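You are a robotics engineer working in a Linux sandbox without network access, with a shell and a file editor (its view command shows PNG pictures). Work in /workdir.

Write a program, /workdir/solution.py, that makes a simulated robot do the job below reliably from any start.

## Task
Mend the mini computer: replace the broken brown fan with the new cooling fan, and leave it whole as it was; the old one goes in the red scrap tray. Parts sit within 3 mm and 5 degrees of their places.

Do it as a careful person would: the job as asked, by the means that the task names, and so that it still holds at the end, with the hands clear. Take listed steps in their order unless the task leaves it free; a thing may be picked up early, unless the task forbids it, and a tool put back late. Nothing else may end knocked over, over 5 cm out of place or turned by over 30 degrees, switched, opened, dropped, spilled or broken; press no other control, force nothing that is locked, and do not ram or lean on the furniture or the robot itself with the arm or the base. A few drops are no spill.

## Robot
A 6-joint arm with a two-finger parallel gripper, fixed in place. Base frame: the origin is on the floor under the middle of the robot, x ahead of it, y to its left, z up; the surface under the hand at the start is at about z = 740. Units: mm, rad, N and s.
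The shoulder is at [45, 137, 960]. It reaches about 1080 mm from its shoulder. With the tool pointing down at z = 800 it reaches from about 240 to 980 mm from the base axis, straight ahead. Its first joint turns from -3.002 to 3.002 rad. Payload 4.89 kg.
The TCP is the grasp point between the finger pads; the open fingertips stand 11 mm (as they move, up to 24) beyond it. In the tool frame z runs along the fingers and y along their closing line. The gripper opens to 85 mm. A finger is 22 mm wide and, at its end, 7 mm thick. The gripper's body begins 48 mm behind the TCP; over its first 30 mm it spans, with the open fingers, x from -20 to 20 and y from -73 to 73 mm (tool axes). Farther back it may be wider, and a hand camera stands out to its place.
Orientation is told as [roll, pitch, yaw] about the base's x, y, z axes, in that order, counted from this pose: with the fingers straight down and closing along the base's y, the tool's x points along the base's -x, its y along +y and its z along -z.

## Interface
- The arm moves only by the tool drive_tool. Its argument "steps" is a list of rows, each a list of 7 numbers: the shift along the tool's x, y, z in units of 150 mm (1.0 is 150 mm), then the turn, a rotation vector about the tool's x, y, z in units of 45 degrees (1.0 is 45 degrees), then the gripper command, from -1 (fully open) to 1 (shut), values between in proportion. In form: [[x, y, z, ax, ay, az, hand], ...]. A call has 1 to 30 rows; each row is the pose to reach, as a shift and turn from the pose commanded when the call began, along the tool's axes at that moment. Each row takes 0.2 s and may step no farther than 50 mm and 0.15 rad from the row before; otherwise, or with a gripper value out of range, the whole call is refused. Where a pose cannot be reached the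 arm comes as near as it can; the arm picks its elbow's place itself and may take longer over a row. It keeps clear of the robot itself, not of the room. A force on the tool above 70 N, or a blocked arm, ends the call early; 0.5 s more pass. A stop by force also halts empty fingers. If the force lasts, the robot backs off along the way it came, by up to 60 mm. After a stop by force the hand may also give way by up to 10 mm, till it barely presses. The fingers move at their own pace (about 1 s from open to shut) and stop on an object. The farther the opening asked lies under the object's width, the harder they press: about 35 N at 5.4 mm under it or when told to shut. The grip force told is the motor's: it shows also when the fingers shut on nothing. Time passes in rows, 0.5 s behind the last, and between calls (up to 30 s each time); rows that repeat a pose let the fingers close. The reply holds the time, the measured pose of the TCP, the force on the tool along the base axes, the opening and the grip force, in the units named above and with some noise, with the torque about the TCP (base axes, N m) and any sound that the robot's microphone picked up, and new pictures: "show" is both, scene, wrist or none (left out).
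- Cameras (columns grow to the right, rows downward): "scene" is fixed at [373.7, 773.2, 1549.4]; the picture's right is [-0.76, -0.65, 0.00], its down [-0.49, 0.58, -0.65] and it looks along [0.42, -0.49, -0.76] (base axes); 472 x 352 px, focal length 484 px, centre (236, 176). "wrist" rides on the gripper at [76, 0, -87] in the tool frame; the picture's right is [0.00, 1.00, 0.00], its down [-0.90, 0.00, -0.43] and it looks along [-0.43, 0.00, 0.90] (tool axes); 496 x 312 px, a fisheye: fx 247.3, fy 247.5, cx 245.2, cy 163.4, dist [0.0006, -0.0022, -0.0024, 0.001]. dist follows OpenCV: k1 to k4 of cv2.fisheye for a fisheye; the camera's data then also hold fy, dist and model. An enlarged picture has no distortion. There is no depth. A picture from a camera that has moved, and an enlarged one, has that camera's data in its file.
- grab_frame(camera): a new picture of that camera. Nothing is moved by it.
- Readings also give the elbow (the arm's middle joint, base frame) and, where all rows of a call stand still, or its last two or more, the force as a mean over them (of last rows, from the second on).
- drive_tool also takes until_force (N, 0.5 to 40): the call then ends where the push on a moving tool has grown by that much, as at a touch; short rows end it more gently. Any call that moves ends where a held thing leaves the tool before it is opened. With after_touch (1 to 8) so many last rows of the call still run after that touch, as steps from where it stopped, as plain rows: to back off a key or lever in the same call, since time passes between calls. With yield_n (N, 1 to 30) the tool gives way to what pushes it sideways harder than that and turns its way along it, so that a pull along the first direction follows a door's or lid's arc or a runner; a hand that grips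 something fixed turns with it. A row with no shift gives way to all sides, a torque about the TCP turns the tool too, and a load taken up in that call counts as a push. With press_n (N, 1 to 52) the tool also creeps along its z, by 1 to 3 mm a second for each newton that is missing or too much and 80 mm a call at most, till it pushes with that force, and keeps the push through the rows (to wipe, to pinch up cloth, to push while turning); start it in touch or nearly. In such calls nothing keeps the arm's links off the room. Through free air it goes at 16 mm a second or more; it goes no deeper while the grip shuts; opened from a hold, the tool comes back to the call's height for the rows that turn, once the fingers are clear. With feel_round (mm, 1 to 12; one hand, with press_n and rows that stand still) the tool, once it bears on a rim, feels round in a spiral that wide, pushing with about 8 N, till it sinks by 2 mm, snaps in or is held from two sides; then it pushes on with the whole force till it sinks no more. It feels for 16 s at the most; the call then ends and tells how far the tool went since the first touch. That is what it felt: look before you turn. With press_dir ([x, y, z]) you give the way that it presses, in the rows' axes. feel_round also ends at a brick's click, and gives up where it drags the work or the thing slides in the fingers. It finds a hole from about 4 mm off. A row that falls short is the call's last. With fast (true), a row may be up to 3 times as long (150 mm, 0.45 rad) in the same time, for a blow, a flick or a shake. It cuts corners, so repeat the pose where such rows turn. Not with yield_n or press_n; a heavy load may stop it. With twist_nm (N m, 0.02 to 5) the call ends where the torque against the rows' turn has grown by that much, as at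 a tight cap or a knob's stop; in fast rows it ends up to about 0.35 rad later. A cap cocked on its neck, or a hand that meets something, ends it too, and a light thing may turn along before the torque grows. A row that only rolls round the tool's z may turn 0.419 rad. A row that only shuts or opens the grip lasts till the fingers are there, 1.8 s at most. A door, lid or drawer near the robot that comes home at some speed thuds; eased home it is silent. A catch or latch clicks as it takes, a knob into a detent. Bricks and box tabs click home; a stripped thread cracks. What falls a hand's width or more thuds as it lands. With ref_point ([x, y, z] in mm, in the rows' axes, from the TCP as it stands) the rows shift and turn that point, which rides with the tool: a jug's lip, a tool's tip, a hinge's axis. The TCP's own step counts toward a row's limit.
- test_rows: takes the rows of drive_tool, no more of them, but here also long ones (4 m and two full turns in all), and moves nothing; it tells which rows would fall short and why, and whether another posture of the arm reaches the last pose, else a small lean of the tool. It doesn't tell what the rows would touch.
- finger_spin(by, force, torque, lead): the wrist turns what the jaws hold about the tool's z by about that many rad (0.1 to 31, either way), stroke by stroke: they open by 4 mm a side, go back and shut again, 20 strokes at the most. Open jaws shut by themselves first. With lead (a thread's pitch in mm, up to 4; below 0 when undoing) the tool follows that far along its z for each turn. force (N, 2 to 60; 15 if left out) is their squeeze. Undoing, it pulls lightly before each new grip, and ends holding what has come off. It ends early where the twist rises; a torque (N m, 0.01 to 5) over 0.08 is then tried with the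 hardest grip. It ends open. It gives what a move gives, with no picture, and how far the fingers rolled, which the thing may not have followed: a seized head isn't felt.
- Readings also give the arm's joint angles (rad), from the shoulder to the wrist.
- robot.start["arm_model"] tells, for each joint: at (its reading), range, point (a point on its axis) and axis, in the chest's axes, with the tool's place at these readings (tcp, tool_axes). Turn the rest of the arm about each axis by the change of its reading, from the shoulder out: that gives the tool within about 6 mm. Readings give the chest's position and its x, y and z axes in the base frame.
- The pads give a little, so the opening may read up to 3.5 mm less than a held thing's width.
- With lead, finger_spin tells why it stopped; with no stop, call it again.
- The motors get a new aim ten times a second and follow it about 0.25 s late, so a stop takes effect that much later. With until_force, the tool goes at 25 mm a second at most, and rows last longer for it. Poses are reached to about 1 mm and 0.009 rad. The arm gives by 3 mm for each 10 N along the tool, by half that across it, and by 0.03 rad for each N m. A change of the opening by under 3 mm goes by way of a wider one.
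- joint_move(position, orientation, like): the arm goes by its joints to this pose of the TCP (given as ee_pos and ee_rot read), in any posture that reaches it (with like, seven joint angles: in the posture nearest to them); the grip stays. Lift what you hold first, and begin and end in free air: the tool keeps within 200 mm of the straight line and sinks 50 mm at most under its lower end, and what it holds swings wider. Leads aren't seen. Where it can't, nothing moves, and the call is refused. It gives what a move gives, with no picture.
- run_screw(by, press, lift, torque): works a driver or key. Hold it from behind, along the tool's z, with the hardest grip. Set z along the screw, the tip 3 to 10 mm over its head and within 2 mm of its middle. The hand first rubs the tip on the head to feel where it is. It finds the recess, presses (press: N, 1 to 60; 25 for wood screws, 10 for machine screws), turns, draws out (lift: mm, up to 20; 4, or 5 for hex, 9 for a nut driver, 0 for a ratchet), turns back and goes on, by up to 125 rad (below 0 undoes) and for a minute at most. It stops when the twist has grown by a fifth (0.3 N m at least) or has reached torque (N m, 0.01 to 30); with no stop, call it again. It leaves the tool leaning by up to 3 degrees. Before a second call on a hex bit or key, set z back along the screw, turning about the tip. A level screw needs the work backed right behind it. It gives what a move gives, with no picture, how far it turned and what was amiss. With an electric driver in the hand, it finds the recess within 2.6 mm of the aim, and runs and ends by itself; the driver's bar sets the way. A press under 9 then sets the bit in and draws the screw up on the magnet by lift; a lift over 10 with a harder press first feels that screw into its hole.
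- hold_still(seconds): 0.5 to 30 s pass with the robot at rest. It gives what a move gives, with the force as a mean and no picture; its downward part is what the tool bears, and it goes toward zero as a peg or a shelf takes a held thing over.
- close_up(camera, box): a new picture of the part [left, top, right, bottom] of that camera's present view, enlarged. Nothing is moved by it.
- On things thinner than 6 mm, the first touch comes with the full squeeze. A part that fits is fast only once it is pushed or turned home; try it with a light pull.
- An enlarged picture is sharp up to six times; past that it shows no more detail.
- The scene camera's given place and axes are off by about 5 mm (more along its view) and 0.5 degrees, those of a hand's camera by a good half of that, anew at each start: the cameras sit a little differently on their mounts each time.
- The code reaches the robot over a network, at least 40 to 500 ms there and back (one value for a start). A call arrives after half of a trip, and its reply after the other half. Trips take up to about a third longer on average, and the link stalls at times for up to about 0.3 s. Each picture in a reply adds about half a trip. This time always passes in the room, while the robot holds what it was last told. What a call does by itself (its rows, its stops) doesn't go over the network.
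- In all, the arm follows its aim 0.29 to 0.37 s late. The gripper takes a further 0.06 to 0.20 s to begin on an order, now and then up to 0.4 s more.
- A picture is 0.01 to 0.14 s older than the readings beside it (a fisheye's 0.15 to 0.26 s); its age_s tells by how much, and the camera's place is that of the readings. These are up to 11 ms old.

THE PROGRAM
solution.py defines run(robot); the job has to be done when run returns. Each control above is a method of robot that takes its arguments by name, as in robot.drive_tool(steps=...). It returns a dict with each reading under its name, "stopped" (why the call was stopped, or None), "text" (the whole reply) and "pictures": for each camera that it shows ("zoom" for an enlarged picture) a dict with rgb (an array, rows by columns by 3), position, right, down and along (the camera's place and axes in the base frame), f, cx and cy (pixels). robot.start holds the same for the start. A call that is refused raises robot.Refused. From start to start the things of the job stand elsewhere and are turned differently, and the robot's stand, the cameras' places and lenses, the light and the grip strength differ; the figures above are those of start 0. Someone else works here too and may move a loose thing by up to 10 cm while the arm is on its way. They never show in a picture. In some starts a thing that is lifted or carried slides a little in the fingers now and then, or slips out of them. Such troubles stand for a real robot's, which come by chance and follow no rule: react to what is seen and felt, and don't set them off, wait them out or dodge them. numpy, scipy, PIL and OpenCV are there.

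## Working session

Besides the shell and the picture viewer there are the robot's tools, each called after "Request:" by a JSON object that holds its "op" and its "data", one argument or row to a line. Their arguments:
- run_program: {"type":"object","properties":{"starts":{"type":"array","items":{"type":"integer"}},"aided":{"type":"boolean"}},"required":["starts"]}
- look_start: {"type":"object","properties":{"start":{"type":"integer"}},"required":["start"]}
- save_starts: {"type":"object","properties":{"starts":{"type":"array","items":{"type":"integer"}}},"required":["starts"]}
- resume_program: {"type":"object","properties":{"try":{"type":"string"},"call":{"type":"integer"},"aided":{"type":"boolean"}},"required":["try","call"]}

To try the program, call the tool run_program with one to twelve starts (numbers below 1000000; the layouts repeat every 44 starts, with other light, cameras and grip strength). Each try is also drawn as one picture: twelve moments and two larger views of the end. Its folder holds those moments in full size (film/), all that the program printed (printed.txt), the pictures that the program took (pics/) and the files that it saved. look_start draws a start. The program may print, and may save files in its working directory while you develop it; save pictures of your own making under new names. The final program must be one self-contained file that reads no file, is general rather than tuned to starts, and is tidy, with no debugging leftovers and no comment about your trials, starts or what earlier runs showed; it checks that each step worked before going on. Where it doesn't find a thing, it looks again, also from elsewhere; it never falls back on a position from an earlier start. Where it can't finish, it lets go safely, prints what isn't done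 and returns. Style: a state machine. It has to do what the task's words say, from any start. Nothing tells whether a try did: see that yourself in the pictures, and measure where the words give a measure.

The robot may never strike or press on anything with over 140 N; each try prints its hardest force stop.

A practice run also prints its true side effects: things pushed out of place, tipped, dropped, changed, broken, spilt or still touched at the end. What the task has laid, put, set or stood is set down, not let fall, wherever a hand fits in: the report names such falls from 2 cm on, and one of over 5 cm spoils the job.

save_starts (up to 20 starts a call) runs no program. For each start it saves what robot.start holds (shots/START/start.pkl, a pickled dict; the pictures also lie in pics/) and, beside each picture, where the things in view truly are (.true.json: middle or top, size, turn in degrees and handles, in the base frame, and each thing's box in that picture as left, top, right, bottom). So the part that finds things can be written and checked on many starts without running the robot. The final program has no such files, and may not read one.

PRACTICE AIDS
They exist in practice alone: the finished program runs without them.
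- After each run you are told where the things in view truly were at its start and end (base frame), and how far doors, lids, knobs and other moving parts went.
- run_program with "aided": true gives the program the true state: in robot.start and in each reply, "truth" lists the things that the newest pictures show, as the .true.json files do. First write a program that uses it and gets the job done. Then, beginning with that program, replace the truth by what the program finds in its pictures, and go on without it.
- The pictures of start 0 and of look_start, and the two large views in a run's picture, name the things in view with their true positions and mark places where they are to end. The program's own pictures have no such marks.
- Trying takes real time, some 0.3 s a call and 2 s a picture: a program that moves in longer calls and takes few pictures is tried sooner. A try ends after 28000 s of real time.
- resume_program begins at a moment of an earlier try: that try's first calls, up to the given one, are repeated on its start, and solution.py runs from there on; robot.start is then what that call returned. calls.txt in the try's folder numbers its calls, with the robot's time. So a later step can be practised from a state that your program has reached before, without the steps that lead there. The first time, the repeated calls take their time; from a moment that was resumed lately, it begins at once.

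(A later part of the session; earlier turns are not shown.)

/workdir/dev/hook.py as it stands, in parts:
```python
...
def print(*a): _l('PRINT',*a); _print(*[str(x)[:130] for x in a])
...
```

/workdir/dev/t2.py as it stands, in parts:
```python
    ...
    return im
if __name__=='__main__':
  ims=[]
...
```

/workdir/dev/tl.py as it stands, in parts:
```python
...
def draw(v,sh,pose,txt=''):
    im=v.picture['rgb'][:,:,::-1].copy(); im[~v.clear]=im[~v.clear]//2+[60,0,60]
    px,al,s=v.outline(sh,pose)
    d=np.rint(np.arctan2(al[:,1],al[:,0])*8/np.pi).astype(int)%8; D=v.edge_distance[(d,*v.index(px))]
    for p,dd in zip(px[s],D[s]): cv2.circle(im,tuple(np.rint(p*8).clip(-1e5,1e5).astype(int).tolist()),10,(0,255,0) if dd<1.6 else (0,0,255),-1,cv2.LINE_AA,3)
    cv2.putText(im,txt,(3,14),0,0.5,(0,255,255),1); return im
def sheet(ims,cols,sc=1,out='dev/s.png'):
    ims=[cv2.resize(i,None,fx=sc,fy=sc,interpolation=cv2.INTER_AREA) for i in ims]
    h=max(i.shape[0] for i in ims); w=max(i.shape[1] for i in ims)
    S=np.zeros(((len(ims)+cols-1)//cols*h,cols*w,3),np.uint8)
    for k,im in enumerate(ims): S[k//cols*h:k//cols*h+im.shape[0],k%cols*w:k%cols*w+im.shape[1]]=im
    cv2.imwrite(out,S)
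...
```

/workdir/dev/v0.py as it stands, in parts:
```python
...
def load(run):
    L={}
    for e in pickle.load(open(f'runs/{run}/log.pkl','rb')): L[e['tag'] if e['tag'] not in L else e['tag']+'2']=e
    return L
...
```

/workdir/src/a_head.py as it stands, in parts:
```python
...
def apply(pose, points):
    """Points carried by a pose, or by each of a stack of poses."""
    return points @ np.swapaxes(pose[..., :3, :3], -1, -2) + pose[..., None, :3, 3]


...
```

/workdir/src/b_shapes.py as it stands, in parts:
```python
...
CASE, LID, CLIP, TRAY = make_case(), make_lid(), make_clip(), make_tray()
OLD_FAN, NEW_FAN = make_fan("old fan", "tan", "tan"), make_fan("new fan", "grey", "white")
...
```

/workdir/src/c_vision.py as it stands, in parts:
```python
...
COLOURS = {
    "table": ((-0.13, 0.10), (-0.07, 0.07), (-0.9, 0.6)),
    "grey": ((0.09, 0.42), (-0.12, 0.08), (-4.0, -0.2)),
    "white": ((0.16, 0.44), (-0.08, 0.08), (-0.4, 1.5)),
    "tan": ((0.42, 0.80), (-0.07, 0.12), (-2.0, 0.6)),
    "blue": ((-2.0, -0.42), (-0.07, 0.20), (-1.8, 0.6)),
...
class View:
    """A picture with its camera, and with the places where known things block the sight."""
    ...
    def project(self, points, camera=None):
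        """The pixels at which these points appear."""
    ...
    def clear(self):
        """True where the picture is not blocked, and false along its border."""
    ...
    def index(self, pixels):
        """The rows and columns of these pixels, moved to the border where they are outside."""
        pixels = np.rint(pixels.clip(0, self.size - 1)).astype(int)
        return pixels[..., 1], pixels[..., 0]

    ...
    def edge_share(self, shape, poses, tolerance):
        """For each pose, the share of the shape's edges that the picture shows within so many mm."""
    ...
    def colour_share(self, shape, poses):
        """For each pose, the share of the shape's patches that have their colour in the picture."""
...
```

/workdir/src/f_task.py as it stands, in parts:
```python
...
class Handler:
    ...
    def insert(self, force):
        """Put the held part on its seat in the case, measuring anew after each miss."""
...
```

```bash
cd /workdir && cat src/f_task.py; cat dev/hook.py dev/tl.py dev/build.sh
```

```text
# ---------------------------------------------------------------------------------------- handling

FINGER_ROOM = 16.0          # how much wider than a part the fingers open


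def awkwardness(hand):
    """A cost for a twisted wrist, a leaning hand and a pose at the end of the arm's reach."""
    twist = abs(polar(hand)[3])
    return twist + 3 * tilt_of(hand) + 100 * (twist > 2.8 or tilt_of(hand) > 0.9 or headroom(hand) < 10)


class Handler:
    """Picks parts up and puts them down, looking before and checking after."""

    def __init__(self, robot):
        self.arm = Arm(robot)
        self.bench = Bench(robot, self.arm)
        self.seats = {part: [seat] for part, seat in SEATS.items()}
        self.seats[NEW_FAN] = [SEATS[NEW_FAN] @ alike for alike in NEW_FAN.alike]
        self.width = 0.0

    def travel_height(self, hand):
        bench = self.bench
        if bench.held is None:
            return HOVER_Z
        part = hand @ bench.in_hand
        return CARRY_Z + bench.held.rest_height(part) + hand[2, 3] - part[2, 3]

    def travel(self, hand):
        """Rise clear of everything and go to the point from which the hand comes down to this pose."""
        arm, step = self.arm, 40 if self.bench.held is None else 25
        back = (self.travel_height(hand) - hand[2, 3]) / hand[2, 2]
        above = hand @ level(0, 0, min(back, 60))
        above = at_height(above, self.travel_height(above))
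        for goal in at_height(arm.aim, max(arm.aim[2, 3], self.travel_height(arm.aim))), above:
            if not np.allclose(goal[:3], arm.aim[:3], atol=[0.01, 0.01, 0.01, 1.5]):
                arm.move(goal, step)
        self.check_hold()

    def check_hold(self):
        part = self.bench.held
        if part is not None and abs(self.arm.opening - self.width) > 4:
            self.bench.poses[part], self.bench.held = self.arm.pose @ self.bench.in_hand, None
            raise Trouble(f"the {part.name} slipped out of the fingers")

    def best_grip(self, part):
        """The grip with room for the fingers that suits the arm, here and at the part's seat."""
        bench = self.bench

        def cost(grip):
            hand = bench.poses[part] @ grip.hand
            later = min(awkwardness(bench.poses[CASE] @ seat @ grip.hand) for seat in self.seats[part])
            return grip.cost + awkwardness(hand) + min(later, 20) / 2 + bench.crowding(hand, grip.width + FINGER_ROOM, part)

        return min(part.grips, key=cost)

    def viewpoint(self, shape):
        pose = self.bench.poses[shape]
        if shape.grips:
            return pose @ self.best_grip(shape).hand
        return min((pose @ level(0, 0, 20, yaw) for yaw in (np.pi / 2, -np.pi / 2)), key=awkwardness)

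    def locate(self, shape):
        """Measure a thing from straight above it, searching for it first if it is not where it was."""
        for _ in range(4):
            if shape in self.bench.poses:
                viewpoint = self.viewpoint(shape)
                self.travel(viewpoint)
                if self.bench.measure(shape):
                    if distance(self.viewpoint(shape), viewpoint) < 15:
                        return
                    continue
            self.bench.find(shape)
        raise Trouble(f"the {shape.name} cannot be made out")

    def pick(self, part):
        """Take a part that has just been located, and lift it clear."""
        arm, bench = self.arm, self.bench
        grip = self.best_grip(part)
        self.width, hand = grip.width, bench.poses[part] @ grip.hand
        arm.open_to(grip.width + FINGER_ROOM)
        self.travel(hand)
        if arm.feel(hand, 5, step=3) and distance(arm.pose, hand) > 3:
            raise Trouble(f"the fingers met something on their way to the {part.name}")
        if not bench.measure(part, spread=3.0) or distance(bench.poses[part] @ grip.hand, hand) > 4:
            raise Trouble(f"the {part.name} is no longer between the fingers")
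        arm.open_to(0)
        if abs(arm.opening - grip.width) > 4:
            raise Trouble(f"the fingers missed the {part.name}")
        bench.held, bench.in_hand = part, between(arm.pose, bench.poses[part])
        stuck = arm.feel(arm.aim @ level(0, 0, 14), 30)
        arm.sounds = ""
        self.check_hold()
        if stuck:
            raise Trouble(f"the {part.name} does not come free")
        self.travel(arm.aim)
        self.check_grip()

    def check_grip(self):
        if not self.bench.measure_grip():
            self.check_hold()
            raise Trouble(f"the {self.bench.held.name} does not sit in the fingers as it should")

    def hand_for(self, places):
        """The place that suits the hand best, and the hand's pose with the held part there."""
        bench = self.bench
        options = [(place, place @ np.linalg.inv(bench.in_hand)) for place in places]
        return min(options, key=lambda o: awkwardness(o[1]) + bench.crowding(o[1], self.width + FINGER_ROOM, bench.held))

    def lower(self, place, force, step):
        """Lower the held part to a place until it touches; gives how far above that place it stopped."""
        arm, bench = self.arm, self.bench
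        touched = arm.feel(lifted(place, -6) @ np.linalg.inv(bench.in_hand), force, step)
        self.check_hold()
        if not touched or abs((arm.pose @ bench.in_hand)[2, 3] - place[2, 3]) > 2:
            bench.measure_grip()
        return (arm.pose @ bench.in_hand)[2, 3] - place[2, 3] if touched else np.inf

    def let_go(self):
        """Open the fingers and draw them back."""
        arm, bench = self.arm, self.bench
        if bench.held is not None:
            bench.poses[bench.held], bench.held = arm.pose @ bench.in_hand, None
        arm.open_to(self.width + FINGER_ROOM)
        back = min(25, headroom(arm.aim))
        if arm.aim[2, 3] < HOVER_Z and back > 1:
            arm.feel(arm.aim @ level(0, 0, back), 15, step=4)
        arm.regain_aim()

    def set_down(self, places):
        """Set the held part down in one of these poses; false if something else is in the way."""
        place, hand = self.hand_for(places)
        self.travel(hand)
        self.check_grip()
        if abs(self.lower(place, 4, 3)) > 5:
            self.travel(hand)
            return False
        part = self.bench.held
        self.let_go()
        self.bench.poses[part] = place
        return True

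    def park(self):
        """Lay the held part on a free piece of the table."""
        bench = self.bench
        for _ in range(3):
            place = bench.parking_place(bench.held)
            if self.set_down([place @ alike for alike in bench.held.alike] if awkwardness(place) > 2 else [place]):
                return
            bench.bare &= gap_to(bench.held, place, bench.cells) > 0
        raise Trouble(f"the {bench.held.name} cannot be set down")

    def insert(self, force):
        """Put the held part on its seat in the case, measuring anew after each miss."""
        arm, bench, part = self.arm, self.bench, self.bench.held
        for nudge in (0, 0), (0, 0), (0.8, 0.8), (-0.8, -0.8):
            place, hand = self.hand_for([bench.poses[CASE] @ seat for seat in self.seats[part]])
            self.travel(hand)
            if part is not LID and not bench.measure(CASE, spread=3.0):
                raise Trouble("the case is not where it was")
            self.check_grip()
            place, hand = self.hand_for([bench.poses[CASE] @ seat @ level(*nudge, 0) for seat in self.seats[part]])
            if tilt_of(hand) > 0.2:
                raise Trouble(f"the {part.name} hangs askew in the fingers")
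            arm.feel(at_height(hand, min(arm.aim[2, 3], hand[2, 3] + 14)), 5)
            self.check_hold()
            if abs(self.lower(place, force, 1.2)) < 2:
                self.let_go()
                bench.poses[part] = place
                return
            arm.feel(lifted(arm.aim, 8), 30)
            arm.regain_aim()
        raise Trouble(f"the {part.name} does not go onto its seat")

    def press_home(self, part):
        """Push on a part's handle with the shut fingers."""
        arm = self.arm
        top = self.viewpoint(part)
        top = lifted(top, self.bench.poses[part][2, 3] + part.half[2] + finger_length(0) - top[2, 3])
        self.travel(top)
        arm.open_to(0)
        arm.feel(lifted(top, -8), 18, step=1.5)
        arm.feel(at_height(top, top[2, 3] + 8), 15)
        arm.regain_aim()


# ----------------------------------------------------------------------------------- state machine

class Repair(Handler):
    """Each state looks whether its step is done.  If so it names the next state; if not it works at it."""

    MOST_VISITS = 8

    def run(self):
        steps = {
            self.survey: "find the computer, the new fan and the tray",
            self.calibrate_camera: "calibrate the hand camera",
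            self.open_lid: "take the lid off",
            self.look_inside: "look into the case",
            self.remove_clip: "take the fan clip off",
            self.scrap_old_fan: "put the old fan in the tray",
            self.fit_new_fan: "fit the new fan",
            self.fit_clip: "put the clip back",
            self.close_lid: "put the lid back",
            self.inspect: "check the result",
        }
        state, visits = self.survey, Counter()
        while state is not None and visits[state] < self.MOST_VISITS:
            visits[state] += 1
            try:
                state = state()
            except (Trouble, self.arm.robot.Refused) as trouble:
                print(f"Trouble with the step to {steps[state]}: {trouble}")
                self.recover()
        self.withdraw()
        if state is None:
            print("Done: the new fan is in, the computer is closed and the old fan is in the tray.")
        else:
            print("Not done:", "; ".join(list(steps.values())[list(steps).index(state):]))

    def survey(self):
        arm, bench = self.arm, self.bench
        scene = bench.wide_view("scene")
        for shape in LID, TRAY, NEW_FAN:
            bench.scan(shape, "scene", scene)
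        if LID not in bench.poses:
            bench.find(LID)
        azimuth = polar(bench.poses[LID])[1]
        for radius, side in (680, 0), (520, 0.2), (520, -0.2):
            arm.move(from_polar(radius, azimuth + side, LOOKOUT_Z))
            view = bench.wide_view("wrist")
            for shape in LID, TRAY, NEW_FAN:
                if shape not in bench.poses or (side == 0 and not bench.measure(shape, spread=10.0)):
                    bench.scan(shape, "wrist", view)
            bench.poses[CASE] = lifted(bench.poses[LID], -SEATS[LID][2, 3])
        for shape in TRAY, NEW_FAN:
            if shape not in bench.poses:
                bench.find(shape)
        return self.calibrate_camera

    def calibrate_camera(self):
        bench = self.bench
        lid, views, poses = bench.poses[LID], [], []
        radius, azimuth = polar(lid)[:2]
        for back, height, turn in (50, 900, np.pi / 2), (70, 890, 0), (0, 860, 0):
            hands = [level(*from_polar(radius - back, azimuth, 800)[:3, 3], yaw_of(lid) + turn + k) for k in (0, np.pi)]
            self.arm.move(at_height(min(hands, key=awkwardness), height))
            views.append(bench.close_view(LID, lid, 15))
            pose, quality = fit(LID, views[-1:], lid, (6, 6, 3, 0.005, 0.005, 0.06))
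            if quality < GOOD_FIT:
                bench.find(LID)
                return self.calibrate_camera
            poses.append(pose)
        mount, lid, misfit = calibrate(views, poses)
        if misfit > 0.8:
            raise Trouble("the views of the lid disagree")
        bench.mounts["wrist"] = mount
        bench.poses.update({LID: lid, CASE: lifted(lid, -SEATS[LID][2, 3])})
        return self.open_lid

    def lies_aside(self, part):
        pose, case = self.bench.poses[part], self.bench.poses[CASE]
        on_table = abs(pose[2, 3] - TABLE_Z - part.rest_height()) < 3 and tilt_of(pose) < 0.06
        return on_table and gap_to(CASE, case, pose[None, :3, 3])[0] > 5

    def is_seated(self, part):
        offsets = [between(self.bench.poses[CASE] @ SEATS[part] @ alike, self.bench.poses[part]) for alike in part.alike]
        return any(np.linalg.norm(o[:3, 3]) < 2.2 and np.linalg.norm(turn_of(o)) < 0.05 for o in offsets)

    def in_tray(self, part):
        pose = self.bench.poses[part]
        corners = apply(between(self.bench.poses[TRAY], pose), box_points([-part.half, part.half], 999))
        return (abs(corners[:, :2]) < TRAY.half[:2] - 2).all() and corners[:, 2].min() < -5

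    def open_lid(self):
        bench = self.bench
        self.locate(LID)
        if self.lies_aside(LID):
            return self.look_inside
        self.pick(LID)
        self.park()
        return self.open_lid

    def look_inside(self):
        """The closed case looks the same both ways round; its insides tell which way it stands."""
        bench = self.bench
        closed = bench.poses[CASE]
        self.travel(self.viewpoint(CASE))
        if not any(bench.measure(CASE, closed @ alike) for alike in LID.alike):
            self.locate(CASE)
        case = bench.poses[CASE]
        self.seats[LID] = [SEATS[LID] @ LID.alike[int(between(closed, case)[0, 0] < 0)]]
        bench.poses.update({part: case @ SEATS[part] for part in (CLIP, OLD_FAN)})
        return self.remove_clip

    def remove_clip(self):
        self.locate(CLIP)
        if self.lies_aside(CLIP):
            return self.scrap_old_fan
        self.pick(CLIP)
        self.park()
        return self.remove_clip

    def scrap_old_fan(self):
        bench = self.bench
        self.locate(TRAY)
        self.locate(OLD_FAN)
        if self.in_tray(OLD_FAN):
            return self.fit_new_fan
        self.pick(OLD_FAN)
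        for _ in range(3):
            middle = lifted(bench.poses[TRAY], OLD_FAN.half[2] - 8.5)
            if self.set_down([middle @ alike for alike in OLD_FAN.alike]):
                return self.scrap_old_fan
            self.locate(TRAY)
        raise Trouble("the old fan cannot be set down in the tray")

    def fit_new_fan(self):
        self.locate(NEW_FAN)
        if self.is_seated(NEW_FAN):
            return self.fit_clip
        self.pick(NEW_FAN)
        self.insert(force=7)
        return self.fit_new_fan

    def snap_on(self, part):
        """Work at a part that snaps on; true once it is seen on its seat and was heard to snap."""
        arm = self.arm
        self.locate(part)
        if self.is_seated(part):
            if arm.sounds.rfind("snap") <= arm.sounds.rfind("pop"):
                self.press_home(part)
            if arm.sounds.rfind("snap") > arm.sounds.rfind("pop"):
                return True
        self.pick(part)
        self.insert(force=12)
        return False

    def fit_clip(self):
        if not self.snap_on(CLIP):
            return self.fit_clip
        self.locate(CASE)
        return self.close_lid

    def close_lid(self):
        return self.inspect if self.snap_on(LID) else self.close_lid

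    def inspect(self):
        self.locate(TRAY)
        self.locate(OLD_FAN)
        if not self.in_tray(OLD_FAN):
            raise Trouble("the old fan is not in the tray")

    def recover(self):
        """Free the hand, so that the step can begin afresh."""
        for _ in range(3):
            try:
                self.check_hold()
                if self.bench.held is not None:
                    self.park()
                else:
                    self.let_go()
                return
            except (Trouble, self.arm.robot.Refused) as trouble:
                print(f"Trouble in freeing the hand: {trouble}")
        if self.bench.held is not None:
            self.arm.feel(lifted(self.arm.aim, TABLE_Z - self.arm.aim[2, 3]), 4)
        self.let_go()

    def withdraw(self):
        try:
            self.travel(self.arm.aim)
            self.arm.move(from_polar(550, polar(self.arm.aim)[1], LOOKOUT_Z))
            self.arm.open_to(85)
        except (Trouble, self.arm.robot.Refused) as trouble:
            print(f"Trouble in withdrawing the hand: {trouble}")


def run(robot):
    Repair(robot).run()


# ---- development hook (not part of the final program)
import pickle as _pk, time as _tm, traceback as _tb
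_LOG=[]; _FITS=[]; _S={}
def _f(T): return '%7.1f %6.1f %6.1f yaw %6.1f tilt %4.1f'%(*T[:3,3],np.degrees(yaw_of(T)),np.degrees(tilt_of(T)))
def _l(*a): _LOG.append('%6.1f c%-3d '%(_S['r'].arm.reading['time'] if 'r' in _S else 0,_S.get('n',0))+' '.join(str(x) for x in a))
_fit=fit
def fit(shape,views,guess,spread,*a,**k):
    p,q=_fit(shape,views,guess,spread,*a,**k)
    _l('   fit#%d'%len(_FITS),shape.name,_f(p),'q %.2f'%q,'6d' if spread[3] or spread[4] else '')
    _FITS.append((shape.name,[(dict(v.picture,rgb=cv2.imencode('.png',v.picture['rgb'])[1]),between(v.told,v.camera),v.table_colour,v.blockers) for v in views],guess,p,q)); return p,q
def _wrap(cls,name,after=None):
    f=getattr(cls,name)
    def g(self,*a,**k):
        if not after: _l(name,*[x.name for x in a if isinstance(x,Shape)],*[x for x in a if isinstance(x,str)])
        r=f(self,*a,**k)
        if after: after(self,r,a)
        return r
    setattr(cls,name,g)
for _n in ('survey','calibrate_camera','open_lid','look_inside','remove_clip','scrap_old_fan','fit_new_fan','fit_clip','close_lid','inspect','recover'): _wrap(Repair,_n)
for _n in ('locate','pick','park','insert','press_home','let_go'): _wrap(Handler,_n)
for _n in ('find','scan'): _wrap(Bench,_n)
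def _d(s,r,a): _l('      drive',_f(s.pose),'err',np.round(s.pose[:3,3]-s.aim[:3,3],1),'F',s.reading['wrist_force'],'o',s.opening,s.reading.get('heard') or '',(r or '')[:70])
_wrap(Arm,'drive',_d)
_wrap(Handler,'lower',lambda s,r,a:_l('  lower ->',round(r,1)))
_wrap(Bench,'measure_grip',lambda s,r,a:_l('  in hand',r,np.round(s.in_hand[:3,3],1),np.round(np.degrees(turn_of(s.in_hand)),1)))
_cal=calibrate
def calibrate(v,p):
    r=_cal(v,p); _l('  mount',np.round(r[0][:3,3],1),np.round(np.degrees(turn_of(r[0])),2),'misfit %.2f'%r[2]); return r
_print=print
def print(*a): _l('PRINT',*a); _print(*[str(x)[:130] for x in a])
class _R:
    def __init__(s,r): s._r=r
    def __getattr__(s,n):
        v=getattr(s._r,n)
        if n in ('start','Refused'): return v
        def g(**k):
            r=v(**k); _S['n']=_S.get('n',0)+1
            for t in r.get('truth') or []:
                if 'centre' in t and 'leaf' not in t['name']:
                    c=(t['centre'],t['yaw'],t['tilt'])
                    if _S.get(t['name'])!=c: _S[t['name']]=c; _l('        TRUTH',t['name'],*c)
            return r
        return g
def run(robot):
    t=_tm.process_time()
    try:
        _S['r']=Repair(_R(robot)); _S['r'].run()
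    except Exception: _l(_tb.format_exc()); raise
    finally:
        _l('cpu',round(_tm.process_time()-t)); open('log.txt','w').write('\n'.join(_LOG)+'\n'); _pk.dump(_FITS,open('fits.pkl','wb'))
import sys,pickle,time; sys.path.insert(0,'dev')
exec(''.join(open(f'src/{n}.py').read() for n in ('a_head','b_shapes','c_vision')))
from v0 import load
FL=np.diag([-1.,1,-1])
NAME={'lid':'vented lid','clip':'blue fan clip','old fan':'broken brown fan','new fan':'cooling fan','tray':'red scrap tray','case':'mini computer case'}
def hand(e):
    T=np.eye(4); T[:3,:3]=e['ee'][1]@FL; T[:3,3]=e['ee'][0]; return T
def truth(e,sh):
    t=e['truth'][NAME[sh.name]]; return level(*t['centre'],np.radians(t['yaw'])+(np.pi/2 if sh is CLIP else 0))
def tabcol(e):
    v=View(e['P']); p=grid(range(400,850,10),range(-200,600,10),[740]); at=v.index(v.project(p)); return np.median(v.rgb[at][v.clear[at]],0)
def mk(e,mount,tb,extra=()):
    return View(e['P'],mount,tb,[(hand(e),b) for b in gripper_solids(e['o'])]+list(extra))
def draw(v,sh,pose,txt=''):
    im=v.picture['rgb'][:,:,::-1].copy(); im[~v.clear]=im[~v.clear]//2+[60,0,60]
    px,al,s=v.outline(sh,pose)
    d=np.rint(np.arctan2(al[:,1],al[:,0])*8/np.pi).astype(int)%8; D=v.edge_distance[(d,*v.index(px))]
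    for p,dd in zip(px[s],D[s]): cv2.circle(im,tuple(np.rint(p*8).clip(-1e5,1e5).astype(int).tolist()),10,(0,255,0) if dd<1.6 else (0,0,255),-1,cv2.LINE_AA,3)
    cv2.putText(im,txt,(3,14),0,0.5,(0,255,255),1); return im
def sheet(ims,cols,sc=1,out='dev/s.png'):
    ims=[cv2.resize(i,None,fx=sc,fy=sc,interpolation=cv2.INTER_AREA) for i in ims]
    h=max(i.shape[0] for i in ims); w=max(i.shape[1] for i in ims)
    S=np.zeros(((len(ims)+cols-1)//cols*h,cols*w,3),np.uint8)
    for k,im in enumerate(ims): S[k//cols*h:k//cols*h+im.shape[0],k%cols*w:k%cols*w+im.shape[1]]=im
    cv2.imwrite(out,S)
def cal(L):
    tb=tabcol(L['survey']); vs=[mk(L[t],np.eye(4),tb) for t in ('lidA','lidB','vented lid')]
    g=truth(L['lidA'],LID)@level(4,-3,0,.05)
    F=[fit(LID,[v],g,(6,6,3,.005,.005,.06)) for v in vs]
    m,lid,r=calibrate(vs,[f[0] for f in F])
    return tb,m,lid,r,[round(float(f[1]),2) for f in F]
def fmt(T): return '%6.2f %6.2f %6.2f | %5.2f %5.2f %5.2f'%(*T[:3,3],*np.degrees(turn_of(T)))
def rect(v,T,z,x0,x1,y0,y1,res,step=10):
    xs=np.arange(x0,x1,res); ys=np.arange(y1,y0,-res); X,Y=np.meshgrid(xs,ys)
    uv=v.project(apply(T,np.stack([X,Y,np.full_like(X,z)],-1).reshape(-1,3))).reshape(*X.shape,2).astype(np.float32)
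    im=cv2.remap(v.picture['rgb'],uv,None,cv2.INTER_CUBIC)[:,:,::-1]; im=(255*(im/255.)**.7).astype(np.uint8)
    for x in range(int(np.ceil(x0/step))*step,int(x1),step):
        u=int((x-x0)/res); im[:8,u]=(0,255,255); im[-8:,u]=(0,255,255); cv2.putText(im,str(x),(u-10,20),0,.35,(0,255,255))
    for y in range(int(np.ceil(y0/step))*step,int(y1),step):
        u=min(int((y1-y)/res),len(im)-1); im[u,:8]=(0,255,255); im[u,-8:]=(0,255,255); cv2.putText(im,str(y),(10,u+4),0,.35,(0,255,255))
    return im
cd /workdir; cat src/a_head.py src/b_shapes.py src/c_vision.py src/d_arm.py src/e_bench.py src/f_task.py > dev/prog.py; cat dev/prog.py "$@" > solution.py; python3 -c "import solution" && wc -l dev/prog.py
```

```bash
cd /workdir && cat > dev/fv.py <<'EOF'
# usage: fv.py rundir fit# [fit# ...]   -> dev/s.png
import sys,pickle; sys.path.insert(0,'dev')
from tl import *
SH={s.name:s for s in (CASE,LID,CLIP,TRAY,OLD_FAN,NEW_FAN)}
def loadfits(d): return pickle.load(open(d+'/fits.pkl','rb'))
def getfit(F,k):
    n,vs,g,p,q=F[k]; P,m,tb,bl=vs[0]; P=dict(P,rgb=cv2.imdecode(P['rgb'],1)); return SH[n],View(P,m,tb,bl),g,p,q
if __name__=='__main__':
    F=loadfits(sys.argv[1]); ims=[]
    for k in map(int,sys.argv[2:]):
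        sh,v,g,p,q=getfit(F,k)
        ims.append(draw(v,sh,p,'#%d q %.2f e %.2f c %.2f'%(k,q,v.edge_share(sh,p,.3),v.colour_share(sh,p))))
    sheet(ims,min(len(ims),3 if len(ims)!=4 else 2))
EOF
grep -n "fit#5[0-9]\|fit#6[0-2]" runs/011_start3/log.txt; python3 dev/fv.py runs/011_start3 54 56 60 58; nproc; free -g
```

```text
185: 200.3 c98     fit#50 case   600.9  615.7  770.0 yaw -133.5 tilt  0.0 q 0.87 
186: 200.3 c99     fit#51 new fan   601.0  617.2  823.3 yaw  -43.4 tilt  0.1 q 0.95 6d
200: 216.6 c106    fit#52 new fan   601.5  615.9  773.5 yaw  -43.4 tilt  0.0 q 0.93 
201: 216.6 c106    fit#53 new fan   601.4  615.9  773.8 yaw  -43.4 tilt  0.0 q 0.94 6d
206: 227.5 c109    fit#54 clip   420.8  669.0  747.5 yaw  -43.4 tilt  0.0 q 0.85 
207: 227.5 c109    fit#55 clip   420.2  669.5  744.5 yaw  -43.4 tilt  2.0 q 0.85 6d
211: 236.5 c112    fit#56 clip   420.8  669.2  747.5 yaw  -43.5 tilt  0.0 q 0.68 
212: 236.5 c112    fit#57 clip   420.1  669.9  745.3 yaw  -43.4 tilt  1.6 q 0.69 6d
220: 242.5 c116    fit#58 clip   421.0  669.1  747.5 yaw  -43.4 tilt  0.0 q 0.86 
221: 242.5 c116    fit#59 clip   420.4  669.6  744.4 yaw  -43.4 tilt  1.9 q 0.85 6d
224: 249.6 c118    fit#60 clip   420.7  669.3  747.5 yaw  -43.4 tilt  0.0 q 0.67 
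225: 249.6 c118    fit#61 clip   419.9  670.3  745.4 yaw  -43.4 tilt  3.2 q 0.66 6d
233: 255.7 c122    fit#62 clip   421.1  669.1  747.5 yaw  -43.4 tilt  0.0 q 0.84 
2
               total        used        free      shared  buff/cache   available
Mem:               3           0           3           0           0           3
Swap:              0           0           0
```

View /workdir/dev/s.png

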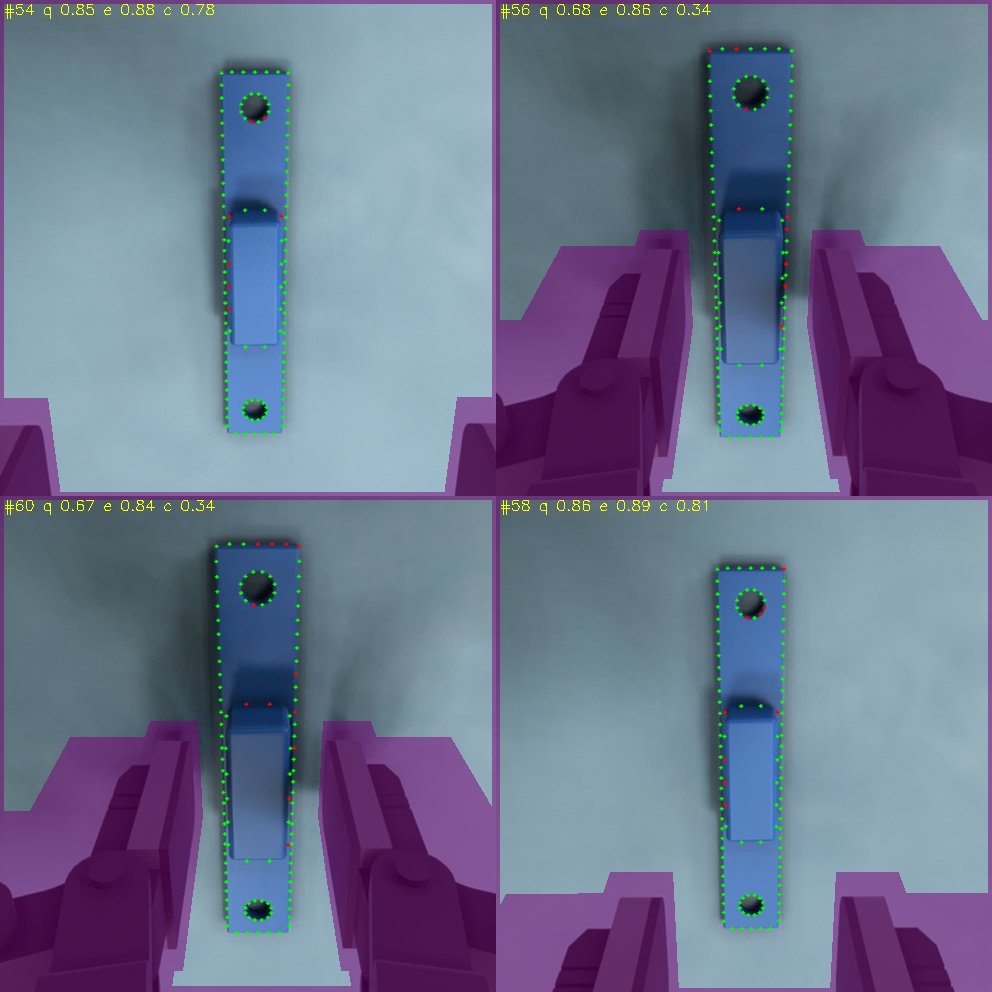

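```bash
cd /workdir && cat > dev/colstat.py <<'EOF'
import sys,glob; sys.path.insert(0,'dev')
from fv import *
from collections import defaultdict
D=defaultdict(list)
for d in sys.argv[1:]:
    F=loadfits(d); L=defaultdict(list)
    for k in range(len(F)):
        if F[k][4]<0.6: continue
        sh,v,g,p,q=getfit(F,k)
        if v.edge_share(sh,p,.3)<0.75: continue
        cam='scene' if v.camera[2,3]>1400 else 'wrist'
        sm=cv2.GaussianBlur(v.rgb,(0,0),.8)
        for col,pts,face in sh.patches:
            at=v.index(v.project(apply(p,pts))); ok=v.clear[at]
            r,g_,b=np.log((sm[at][ok]+4)/(v.table_colour+4)).T
            L[(sh.name,col,cam)].append(np.c_[r-b,g_-(r+b)/2,(r+g_+b)/3])
    for key,val in L.items(): D[key].append((d,np.concatenate(val)))
for key in sorted(D):
    print(key,COLOURS[key[1]])
    for d,a in D[key]:
        if len(a): print('   ',d[5:],' | '.join(' '.join('%5.2f'%x for x in np.percentile(a[:,i],[3,15,50,85,97])) for i in range(3)))
EOF
python3 dev/colstat.py runs/011_*
```

```text
('case', 'green', 'wrist') ((-0.8, 0.6), (0.2, 1.5), (-3.0, 0.3))
    011_start1 -0.35 -0.32 -0.06  0.06  0.48 |  0.25  0.48  0.59  0.72  0.75 | -1.77 -1.69 -1.41 -1.25 -0.89
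    011_start3 -0.53 -0.40 -0.21  0.09  0.28 |  0.37  0.45  0.63  0.77  0.81 | -1.77 -1.69 -1.38 -1.27 -1.04
    011_start4 -0.38 -0.31 -0.10  0.08  0.49 |  0.25  0.43  0.59  0.70  0.78 | -1.99 -1.72 -1.46 -1.32 -0.85
('case', 'navy', 'wrist') ((-1.5, -0.2), (-0.25, 0.05), (-2.2, 0.0))
    011_start1 -0.78 -0.76 -0.72 -0.70 -0.62 | -0.13 -0.12 -0.11 -0.10 -0.09 | -1.40 -1.31 -1.14 -1.01 -0.93
    011_start3 -0.83 -0.82 -0.79 -0.76 -0.74 | -0.11 -0.11 -0.10 -0.09 -0.09 | -1.23 -1.10 -1.00 -0.92 -0.87
    011_start4 -0.84 -0.82 -0.79 -0.75 -0.72 | -0.13 -0.12 -0.11 -0.10 -0.09 | -1.48 -1.30 -1.16 -1.07 -1.00
('clip', 'blue', 'wrist') ((-2.0, -0.42), (-0.07, 0.2), (-1.8, 0.6))
    011_start1 -1.07 -0.98 -0.92 -0.72 -0.57 | -0.05 -0.01  0.03  0.04  0.06 | -1.40 -1.09 -0.56 -0.41 -0.28
    011_start3 -1.09 -0.89 -0.51 -0.33 -0.22 | -0.09 -0.08 -0.05  0.01  0.05 | -1.32 -0.74 -0.29 -0.13 -0.08
    011_start4 -1.00 -0.94 -0.90 -0.78 -0.26 | -0.06 -0.01  0.01  0.03  0.04 | -1.83 -1.00 -0.57 -0.43 -0.30
('lid', 'grey', 'scene') ((0.09, 0.42), (-0.12, 0.08), (-4.0, -0.2))
    011_start1  0.21  0.21  0.23  0.24  0.25 | -0.04 -0.04 -0.03 -0.02 -0.02 | -1.04 -0.69 -0.59 -0.56 -0.55
    011_start3  0.18  0.19  0.20  0.21  0.22 | -0.05 -0.05 -0.04 -0.03 -0.03 | -1.24 -0.64 -0.55 -0.50 -0.47
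    011_start4  0.22  0.22  0.23  0.25  0.27 | -0.04 -0.04 -0.03 -0.03 -0.02 | -1.38 -0.74 -0.66 -0.60 -0.41
('lid', 'grey', 'wrist') ((0.09, 0.42), (-0.12, 0.08), (-4.0, -0.2))
    011_start1  0.22  0.23  0.25  0.27  0.31 | -0.04 -0.04 -0.03 -0.02 -0.01 | -1.31 -1.13 -0.88 -0.63 -0.41
    011_start3  0.18  0.19  0.20  0.23  0.25 | -0.04 -0.03 -0.03 -0.02 -0.00 | -1.33 -1.11 -0.83 -0.66 -0.46
    011_start4  0.20  0.21  0.22  0.25  0.30 | -0.05 -0.04 -0.03 -0.02 -0.01 | -1.64 -1.20 -0.93 -0.69 -0.42
('new fan', 'grey', 'scene') ((0.09, 0.42), (-0.12, 0.08), (-4.0, -0.2))
    011_start3  0.24  0.24  0.25  0.25  0.27 | -0.05 -0.04 -0.04 -0.03 -0.03 | -0.96 -0.96 -0.94 -0.93 -0.93
    011_start4  0.25  0.25  0.26  0.27  0.28 | -0.04 -0.04 -0.04 -0.03 -0.02 | -0.86 -0.85 -0.81 -0.75 -0.75
('new fan', 'grey', 'wrist') ((0.09, 0.42), (-0.12, 0.08), (-4.0, -0.2))
    011_start1  0.28  0.29  0.30  0.33  0.35 | -0.05 -0.04 -0.02 -0.00  0.01 | -1.68 -1.57 -1.30 -1.17 -1.07
    011_start3  0.22  0.24  0.26  0.27  0.30 | -0.04 -0.03 -0.02 -0.00  0.01 | -1.62 -1.53 -1.23 -1.08 -1.01
    011_start4  0.26  0.26  0.28  0.32  0.34 | -0.04 -0.04 -0.02 -0.01  0.01 | -1.74 -1.66 -1.22 -0.93 -0.87
('new fan', 'white', 'scene') ((0.16, 0.44), (-0.08, 0.08), (-0.4, 1.5))
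    011_start3  0.31  0.31  0.32  0.32  0.32 | -0.03 -0.02 -0.02 -0.02 -0.02 |  0.47  0.48  0.49  0.50  0.50
    011_start4  0.31  0.31  0.31  0.32  0.32 | -0.02 -0.02 -0.01 -0.01 -0.01 |  0.44  0.44  0.46  0.48  0.48
('new fan', 'white', 'wrist') ((0.16, 0.44), (-0.08, 0.08), (-0.4, 1.5))
    011_start1  0.32  0.32  0.33  0.33  0.34 | -0.02 -0.01 -0.01 -0.01 -0.01 |  0.11  0.22  0.31  0.36  0.41
    011_start3  0.29  0.30  0.30  0.31  0.31 | -0.02 -0.02 -0.01 -0.01 -0.01 |  0.07  0.14  0.30  0.36  0.46
    011_start4  0.26  0.30  0.31  0.32  0.32 | -0.02 -0.02 -0.01 -0.01  0.00 | -0.02  0.01  0.22  0.42  0.44
('old fan', 'tan', 'wrist') ((0.42, 0.8), (-0.07, 0.12), (-2.0, 0.6))
    011_start1  0.56  0.57  0.58  0.59  0.60 |  0.00  0.00  0.02  0.02  0.03 | -0.79 -0.46 -0.28 -0.12 -0.08
    011_start3  0.53  0.53  0.55  0.56  0.57 |  0.00  0.01  0.02  0.03  0.03 | -0.87 -0.55 -0.31 -0.11 -0.08
    011_start4  0.55  0.56  0.57  0.58  0.59 | -0.00  0.00  0.02  0.03  0.03 | -0.94 -0.61 -0.38 -0.26 -0.13
('tray', 'red', 'scene') ((0.9, 3.0), (-1.2, -0.3), (-2.0, 0.3))
    011_start1  0.67  1.12  1.50  1.63  1.66 | -0.59 -0.57 -0.54 -0.46 -0.27 | -1.27 -1.24 -0.89 -0.66 -0.59
    011_start3  1.09  1.25  1.49  1.78  1.81 | -0.61 -0.59 -0.54 -0.47 -0.40 | -1.16 -1.09 -1.03 -0.69 -0.60
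    011_start4  1.02  1.20  1.56  1.79  1.81 | -0.61 -0.60 -0.52 -0.44 -0.37 | -1.26 -1.20 -1.07 -0.66 -0.60
('tray', 'red', 'wrist') ((0.9, 3.0), (-1.2, -0.3), (-2.0, 0.3))
    011_start1  1.33  1.50  1.65  1.85  1.93 | -0.67 -0.63 -0.54 -0.50 -0.45 | -1.97 -1.56 -1.26 -1.00 -0.65
    011_start3  0.85  1.34  1.58  1.82  1.87 | -0.61 -0.60 -0.55 -0.48 -0.38 | -1.71 -1.48 -1.14 -0.77 -0.30
    011_start4  1.10  1.24  1.73  2.05  2.10 | -0.70 -0.67 -0.54 -0.48 -0.45 | -2.33 -2.24 -1.49 -0.88 -0.67
```

```bash
cd /workdir && cat runs/011_start1/log.txt | cut -c1-170 | tail -75
```

```text
 247.5 c125       drive   695.6  642.4  811.4 yaw  -19.3 tilt  0.6 err [ 0.1 -0.3  6.1] F [-2.3, -1.8, 9.5] o 12.4 snap 
 247.5 c126    fit#61 clip   697.0  642.0  788.8 yaw  -19.3 tilt  0.6 q 0.90 6d
 247.5 c126   in hand True [  1.3   0.3 -22.6] [1.1 0.6 0. ]
 247.5 c126   lower -> inf
 247.5 c127         TRUTH mini computer case [698.0, 642.0, 770.0] -110.0 0
 249.8 c127       drive   695.6  642.5  811.4 yaw  -19.2 tilt  0.7 err [ 0.1 -0.2 -1.9] F [-0.3, -1.2, -4.0] o 12.4  
 251.1 c129         TRUTH blue fan clip [698.0, 642.0, 823.0] -109.0 0
 253.1 c129       drive   695.3  642.7  845.5 yaw  -19.2 tilt  0.7 err [-0.3  0.2 -1. ] F [0.0, 0.1, -0.5] o 12.4 pop 
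 253.1 c130    fit#62 case   696.7  642.2  770.0 yaw -109.4 tilt  0.0 q 0.89 
 253.1 c131    fit#63 clip   696.7  642.4  822.7 yaw  -19.3 tilt  0.3 q 0.90 6d
 253.1 c131   in hand True [  1.3   0.4 -22.8] [ 0.6  0.5 -0.1]
 253.1 c132         TRUTH blue fan clip [699.0, 642.0, 802.0] -109.0 0
 257.1 c132       drive   696.7  643.0  824.6 yaw  -19.2 tilt  0.7 err [ 0.4 -0.1 -0.7] F [0.1, 0.3, -0.5] o 12.4  
 257.1 c133         TRUTH blue fan clip [698.0, 642.0, 789.0] -109.0 0
 261.5 c133       drive   695.6  642.4  811.4 yaw  -19.3 tilt  0.7 err [-0.7 -0.7  6.1] F [-3.7, -3.3, 2.0] o 12.4 snap stopped in row 17: the force on the tool changed b
 261.5 c133   lower -> 0.1
 261.5 c133 let_go
 263.4 c134       drive   695.5  642.3  811.3 yaw  -19.3 tilt  0.7 err [-0.8 -0.8 -0.1] F [0.0, -0.6, 0.4] o 28.7  
 265.6 c135       drive   696.6  643.0  836.5 yaw  -19.3 tilt  0.7 err [ 0.5 -0.4  0.1] F [-1.0, 0.5, -0.4] o 28.7  
 266.7 c136 fit_clip
 266.7 c136 locate clip
 268.3 c137       drive   696.0  642.7  852.1 yaw  -19.3 tilt  0.7 err [-0.6 -0.3  0.1] F [-1.1, -0.2, 0.1] o 28.7  
 270.0 c138       drive   697.7  642.3  852.3 yaw  -19.3 tilt  0.3 err [-0.  -0.4  0.3] F [0.0, -0.8, -0.3] o 28.7  
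 270.0 c139    fit#64 clip   696.9  642.1  788.5 yaw  -19.3 tilt  0.0 q 0.90 
 270.0 c139    fit#65 clip   696.8  642.2  788.8 yaw  -19.3 tilt  0.3 q 0.91 6d
 270.0 c139 locate case
 270.0 c140    fit#66 case   696.7  642.1  770.0 yaw -109.4 tilt  0.0 q 0.88 
 270.0 c140 close_lid
 270.0 c140 locate lid
 276.3 c141       drive   489.0  489.4  852.1 yaw   70.2 tilt  0.3 err [-0.5 -0.6  0.1] F [0.2, -0.3, -0.5] o 28.7  
 276.3 c142    fit#67 lid   489.5  489.8  752.0 yaw   70.3 tilt  0.0 q 0.98 
 276.3 c142    fit#68 lid   489.5  489.7  752.1 yaw   70.3 tilt  0.1 q 0.98 6d
 276.3 c142 pick lid
 278.8 c143       drive   489.1  489.4  852.1 yaw   70.2 tilt  0.3 err [-0.4 -0.6  0.1] F [-0.5, -0.6, -0.1] o 55.9  
 284.8 c144       drive   489.3  488.9  774.9 yaw   70.2 tilt  0.3 err [-0.2 -0.9 -0.2] F [0.0, -0.2, 0.4] o 55.9  
 284.8 c145    fit#69 lid   489.6  490.0  752.0 yaw   70.3 tilt  0.0 q 0.97 
 284.8 c145    fit#70 lid   489.6  489.8  752.3 yaw   70.3 tilt  0.1 q 0.97 6d
 284.8 c146         TRUTH vented lid [490.0, 490.0, 752.0] -110.0 0
 286.9 c146       drive   489.2  488.9  775.0 yaw   70.2 tilt  0.3 err [-0.3 -0.9 -0.1] F [-0.3, 0.1, 0.1] o 40.0  
 286.9 c147         TRUTH vented lid [489.0, 490.0, 767.0] -110.0 0
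 289.4 c147       drive   489.0  489.7  789.5 yaw   70.2 tilt  0.3 err [-0.5 -0.1  0.4] F [0.3, 0.3, -0.7] o 40.0  
 289.4 c148         TRUTH vented lid [490.0, 490.0, 829.0] -110.0 0
 291.6 c148       drive   489.9  488.9  851.9 yaw   70.2 tilt  0.3 err [ 0.4 -0.9  0.5] F [-0.4, 0.3, -1.2] o 40.0  
 291.6 c149    fit#71 lid   489.8  490.3  828.8 yaw   70.2 tilt  0.1 q 0.97 6d
 291.6 c149   in hand True [  1.2   0.6 -23.1] [0.2 0.2 0. ]
 291.6 c149 insert
 291.6 c150         TRUTH vented lid [697.0, 641.0, 829.0] -109.0 0
 296.8 c150       drive   696.5  640.5  851.4 yaw   70.7 tilt  0.5 err [-0.1 -0.1  0.3] F [-0.2, -0.6, -0.9] o 40.0  
 296.8 c151    fit#72 lid   696.3  641.7  829.0 yaw   70.8 tilt  0.3 q 0.97 6d
 296.8 c151   in hand True [  1.    0.7 -22.4] [0.1 0.2 0.1]
 296.8 c152         TRUTH vented lid [697.0, 642.0, 819.0] -109.0 0
 299.1 c152       drive   697.0  640.8  842.4 yaw   70.7 tilt  0.0 err [ 0.  -0.1  1. ] F [-0.2, 0.4, -1.2] o 40.0  
 299.1 c153         TRUTH vented lid [698.0, 642.0, 806.0] -109.0 0
 303.5 c153       drive   697.3  641.1  829.0 yaw   70.7 tilt  0.3 err [0.3 0.2 7.6] F [0.6, 0.0, 0.3] o 40.0  stopped in row 17: the force on the tool changed by as much
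 303.5 c153   lower -> 1.6
 303.5 c153 let_go
 303.5 c154         TRUTH vented lid [697.0, 641.0, 806.0] -109.0 0
 305.0 c154       drive   696.3  640.6  828.3 yaw   70.7 tilt  0.3 err [-0.7 -0.3 -0.7] F [0.9, -0.4, 0.5] o 56.6 snap 
 307.2 c155       drive   696.1  640.4  853.3 yaw   70.7 tilt  0.2 err [-0.8 -0.5 -0.7] F [0.6, 0.1, 0.1] o 56.6  
 308.2 c156 close_lid
 308.2 c156 locate lid
 309.9 c157       drive   696.6  642.1  852.5 yaw   70.7 tilt  0.3 err [-0.1 -0.   0.5] F [0.7, -0.4, -0.2] o 56.6  
 309.9 c158    fit#73 lid   696.9  642.5  805.0 yaw   71.1 tilt  0.0 q 0.90 
 309.9 c158    fit#74 lid   696.5  641.8  806.3 yaw   70.7 tilt  0.1 q 0.97 6d
 309.9 c158 inspect
 309.9 c158 locate tray
 315.3 c159       drive   600.0  237.1  851.7 yaw   14.3 tilt  0.3 err [ 0.1 -0.7 -0.3] F [-0.4, -0.1, 0.4] o 56.6  
 315.3 c160    fit#75 tray   600.0  238.0  752.5 yaw  104.3 tilt  0.0 q 0.93 
 315.3 c160 locate old fan
 315.3 c161    fit#76 old fan   600.5  238.4  751.5 yaw  -76.0 tilt  0.0 q 0.96 
 315.3 c161    fit#77 old fan   600.6  238.4  751.2 yaw  -75.9 tilt  0.2 q 0.96 6d
 319.3 c162       drive   562.3  221.7 1019.6 yaw    9.7 tilt  0.3 err [-1.   0.  -0.4] F [0.8, 0.3, 0.1] o 56.6  
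 320.7 c163       drive   562.3  221.7 1019.5 yaw    9.7 tilt  0.3 err [-1.   0.  -0.5] F [-0.1, 0.4, 1.3] o 85.3  
 320.7 c163 PRINT Done: the new fan is in, the computer is closed and the old fan is in the tray.
 320.7 c163 cpu 21
```

```bash
cd /workdir && cat > solution.py <<'EOF'
import numpy as np
def show(tag,r):
    t=[(x['centre'],x['yaw']) for x in r.get('truth') or [] if x['name'] in('vented lid','mini computer case')]
    print(tag,r['ee_pos'],r['wrist_force'],r['opening'],r.get('heard'),(r['stopped'] or '')[:40],t)
def run(robot):
    g=1.0
    show('s',robot.start)
    r=robot.drive_tool(steps=[[0,0,k/150,0,0,0,g] for k in np.linspace(1,11,10)]); show('down11',r)
    for k in range(10):
        r=robot.drive_tool(steps=[[0,0,1.5/150,0,0,0,g]]*3,show='scene' if k%3==0 else 'none'); show('d%d'%k,r)
    r=robot.drive_tool(steps=[[0,0,-k/150,0,0,0,g] for k in np.linspace(1,10,5)],show='scene'); show('up10',r)
    for k in range(6):
        r=robot.drive_tool(steps=[[0,0,-1.5/150,0,0,0,g]]*3,show='scene'); show('u%d'%k,r)
EOF
```

```text
(no output)
```

Request:
{"op": "resume_program", "data": {
  "try": "011_start1",
  "call": 152,
  "aided": true
}}

```text
start 1: the program ran to its end; ended at 328 s after 18 calls; force stops 0; side effects: pc lid is still touched; picture: runs/012_start1/film.png
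truly, at the start (base frame, mm): mini computer case middle [699.0, 642.0, 770.0], turned -110.0 degrees; cooling fan middle [675.0, 477.0, 747.0], turned -67.0 degrees; vented lid middle [699.0, 642.0, 805.0], turned -110.0 degrees; red scrap tray top [600.0, 237.0, 744.0], turned -76.0 degrees
truly, at the end (base frame, mm): mini computer case middle [697.0, 641.0, 770.0], turned -110.0 degrees; vented lid middle [697.0, 642.0, 812.0], turned -109.0 degrees; broken brown fan middle [602.0, 238.0, 751.0], turned -76.0 degrees; red scrap tray top [600.0, 237.0, 744.0], turned -76.0 degrees; computer leaflet middle [939.0, 572.0, 873.0], turned -89.0 degrees; red scrap tray middle [600.0, 237.0, 752.0], turned -76.0 degrees
s [697.1, 640.7, 842.4] [-0.1, -0.3, -0.8] 40.0 None  [([698.0, 642.0, 770.0], -110.0), ([697.0, 642.0, 819.0], -109.0)]
down11 [697.5, 640.7, 830.6] [-0.6, 0.9, -1.6] 40.0 None  [([698.0, 642.0, 770.0], -110.0), ([698.0, 642.0, 808.0], -109.0)]
d0 [697.6, 640.8, 829.3] [-0.7, -0.6, -0.2] 40.0 None  [([698.0, 642.0, 770.0], -110.0), ([698.0, 642.0, 806.0], -109.0)]
d1 [697.7, 640.8, 829.2] [-0.2, 0.1, 1.7] 40.0 None  [([698.0, 642.0, 770.0], -110.0), ([698.0, 642.0, 806.0], -109.0)]
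d2 [697.4, 640.6, 829.1] [1.7, 0.3, 5.4] 40.0 None  [([698.0, 642.0, 770.0], -110.0), ([698.0, 642.0, 806.0], -109.0)]
d3 [697.5, 640.8, 829.1] [-1.4, -1.0, 7.8] 40.0 None  [([698.0, 642.0, 770.0], -110.0), ([698.0, 642.0, 806.0], -109.0)]
d4 [697.7, 640.8, 829.0] [-0.4, -1.2, 11.4] 40.0 None  [([698.0, 642.0, 770.0], -110.0), ([698.0, 642.0, 806.0], -109.0)]
d5 [697.6, 640.7, 829.0] [0.0, 0.6, 12.5] 40.0 None  [([698.0, 642.0, 770.0], -110.0), ([698.0, 642.0, 806.0], -109.0)]
d6 [697.4, 640.8, 828.1] [0.2, -2.4, 13.0] 40.0 snap  [([698.0, 642.0, 770.0], -110.0), ([698.0, 642.0, 805.0], -109.0)]
d7 [697.4, 640.8, 828.0] [-3.0, -2.1, 17.0] 40.0 None  [([698.0, 642.0, 770.0], -110.0), ([698.0, 642.0, 805.0], -109.0)]
d8 [697.4, 640.8, 828.0] [-3.8, -3.3, 18.9] 40.0 None  [([698.0, 642.0, 770.0], -110.0), ([698.0, 642.0, 805.0], -109.0)]
d9 [697.4, 640.8, 827.9] [-4.1, -1.9, 21.7] 40.0 None  [([698.0, 642.0, 770.0], -110.0), ([698.0, 642.0, 805.0], -109.0)]
up10 [697.4, 640.8, 827.9] [-0.5, -1.7, 3.0] 40.0 None  [([698.0, 642.0, 770.0], -110.0), ([698.0, 642.0, 805.0], -109.0)]
u0 [697.4, 640.8, 827.8] [-1.1, -1.2, 4.3] 40.0 None  [([698.0, 642.0, 770.0], -110.0), ([698.0, 642.0, 805.0], -109.0)]
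u1 [697.2, 640.9, 827.8] [-5.6, -0.6, 0.1] 40.0 None  [([697.0, 642.0, 770.0], -110.0), ([697.0, 642.0, 805.0], -109.0)]
u2 [696.7, 641.0, 827.6] [-5.3, -1.7, -2.4] 40.0 None  [([697.0, 641.0, 770.0], -110.0), ([697.0, 641.0, 805.0], -109.0)]
u3 [697.1, 641.1, 831.4] [-0.3, 0.3, -0.7] 40.0 pop  [([697.0, 641.0, 770.0], -110.0), ([697.0, 642.0, 809.0], -109.0)]
u4 [697.0, 641.1, 832.8] [0.1, 0.4, -0.9] 40.0 None  [([697.0, 641.0, 770.0], -110.0), ([697.0, 642.0, 810.0], -109.0)]
u5 [696.9, 641.0, 834.5] [0.1, -0.5, -1.5] 40.0 None  [([697.0, 641.0, 770.0], -110.0), ([697.0, 642.0, 812.0], -109.0)]
```

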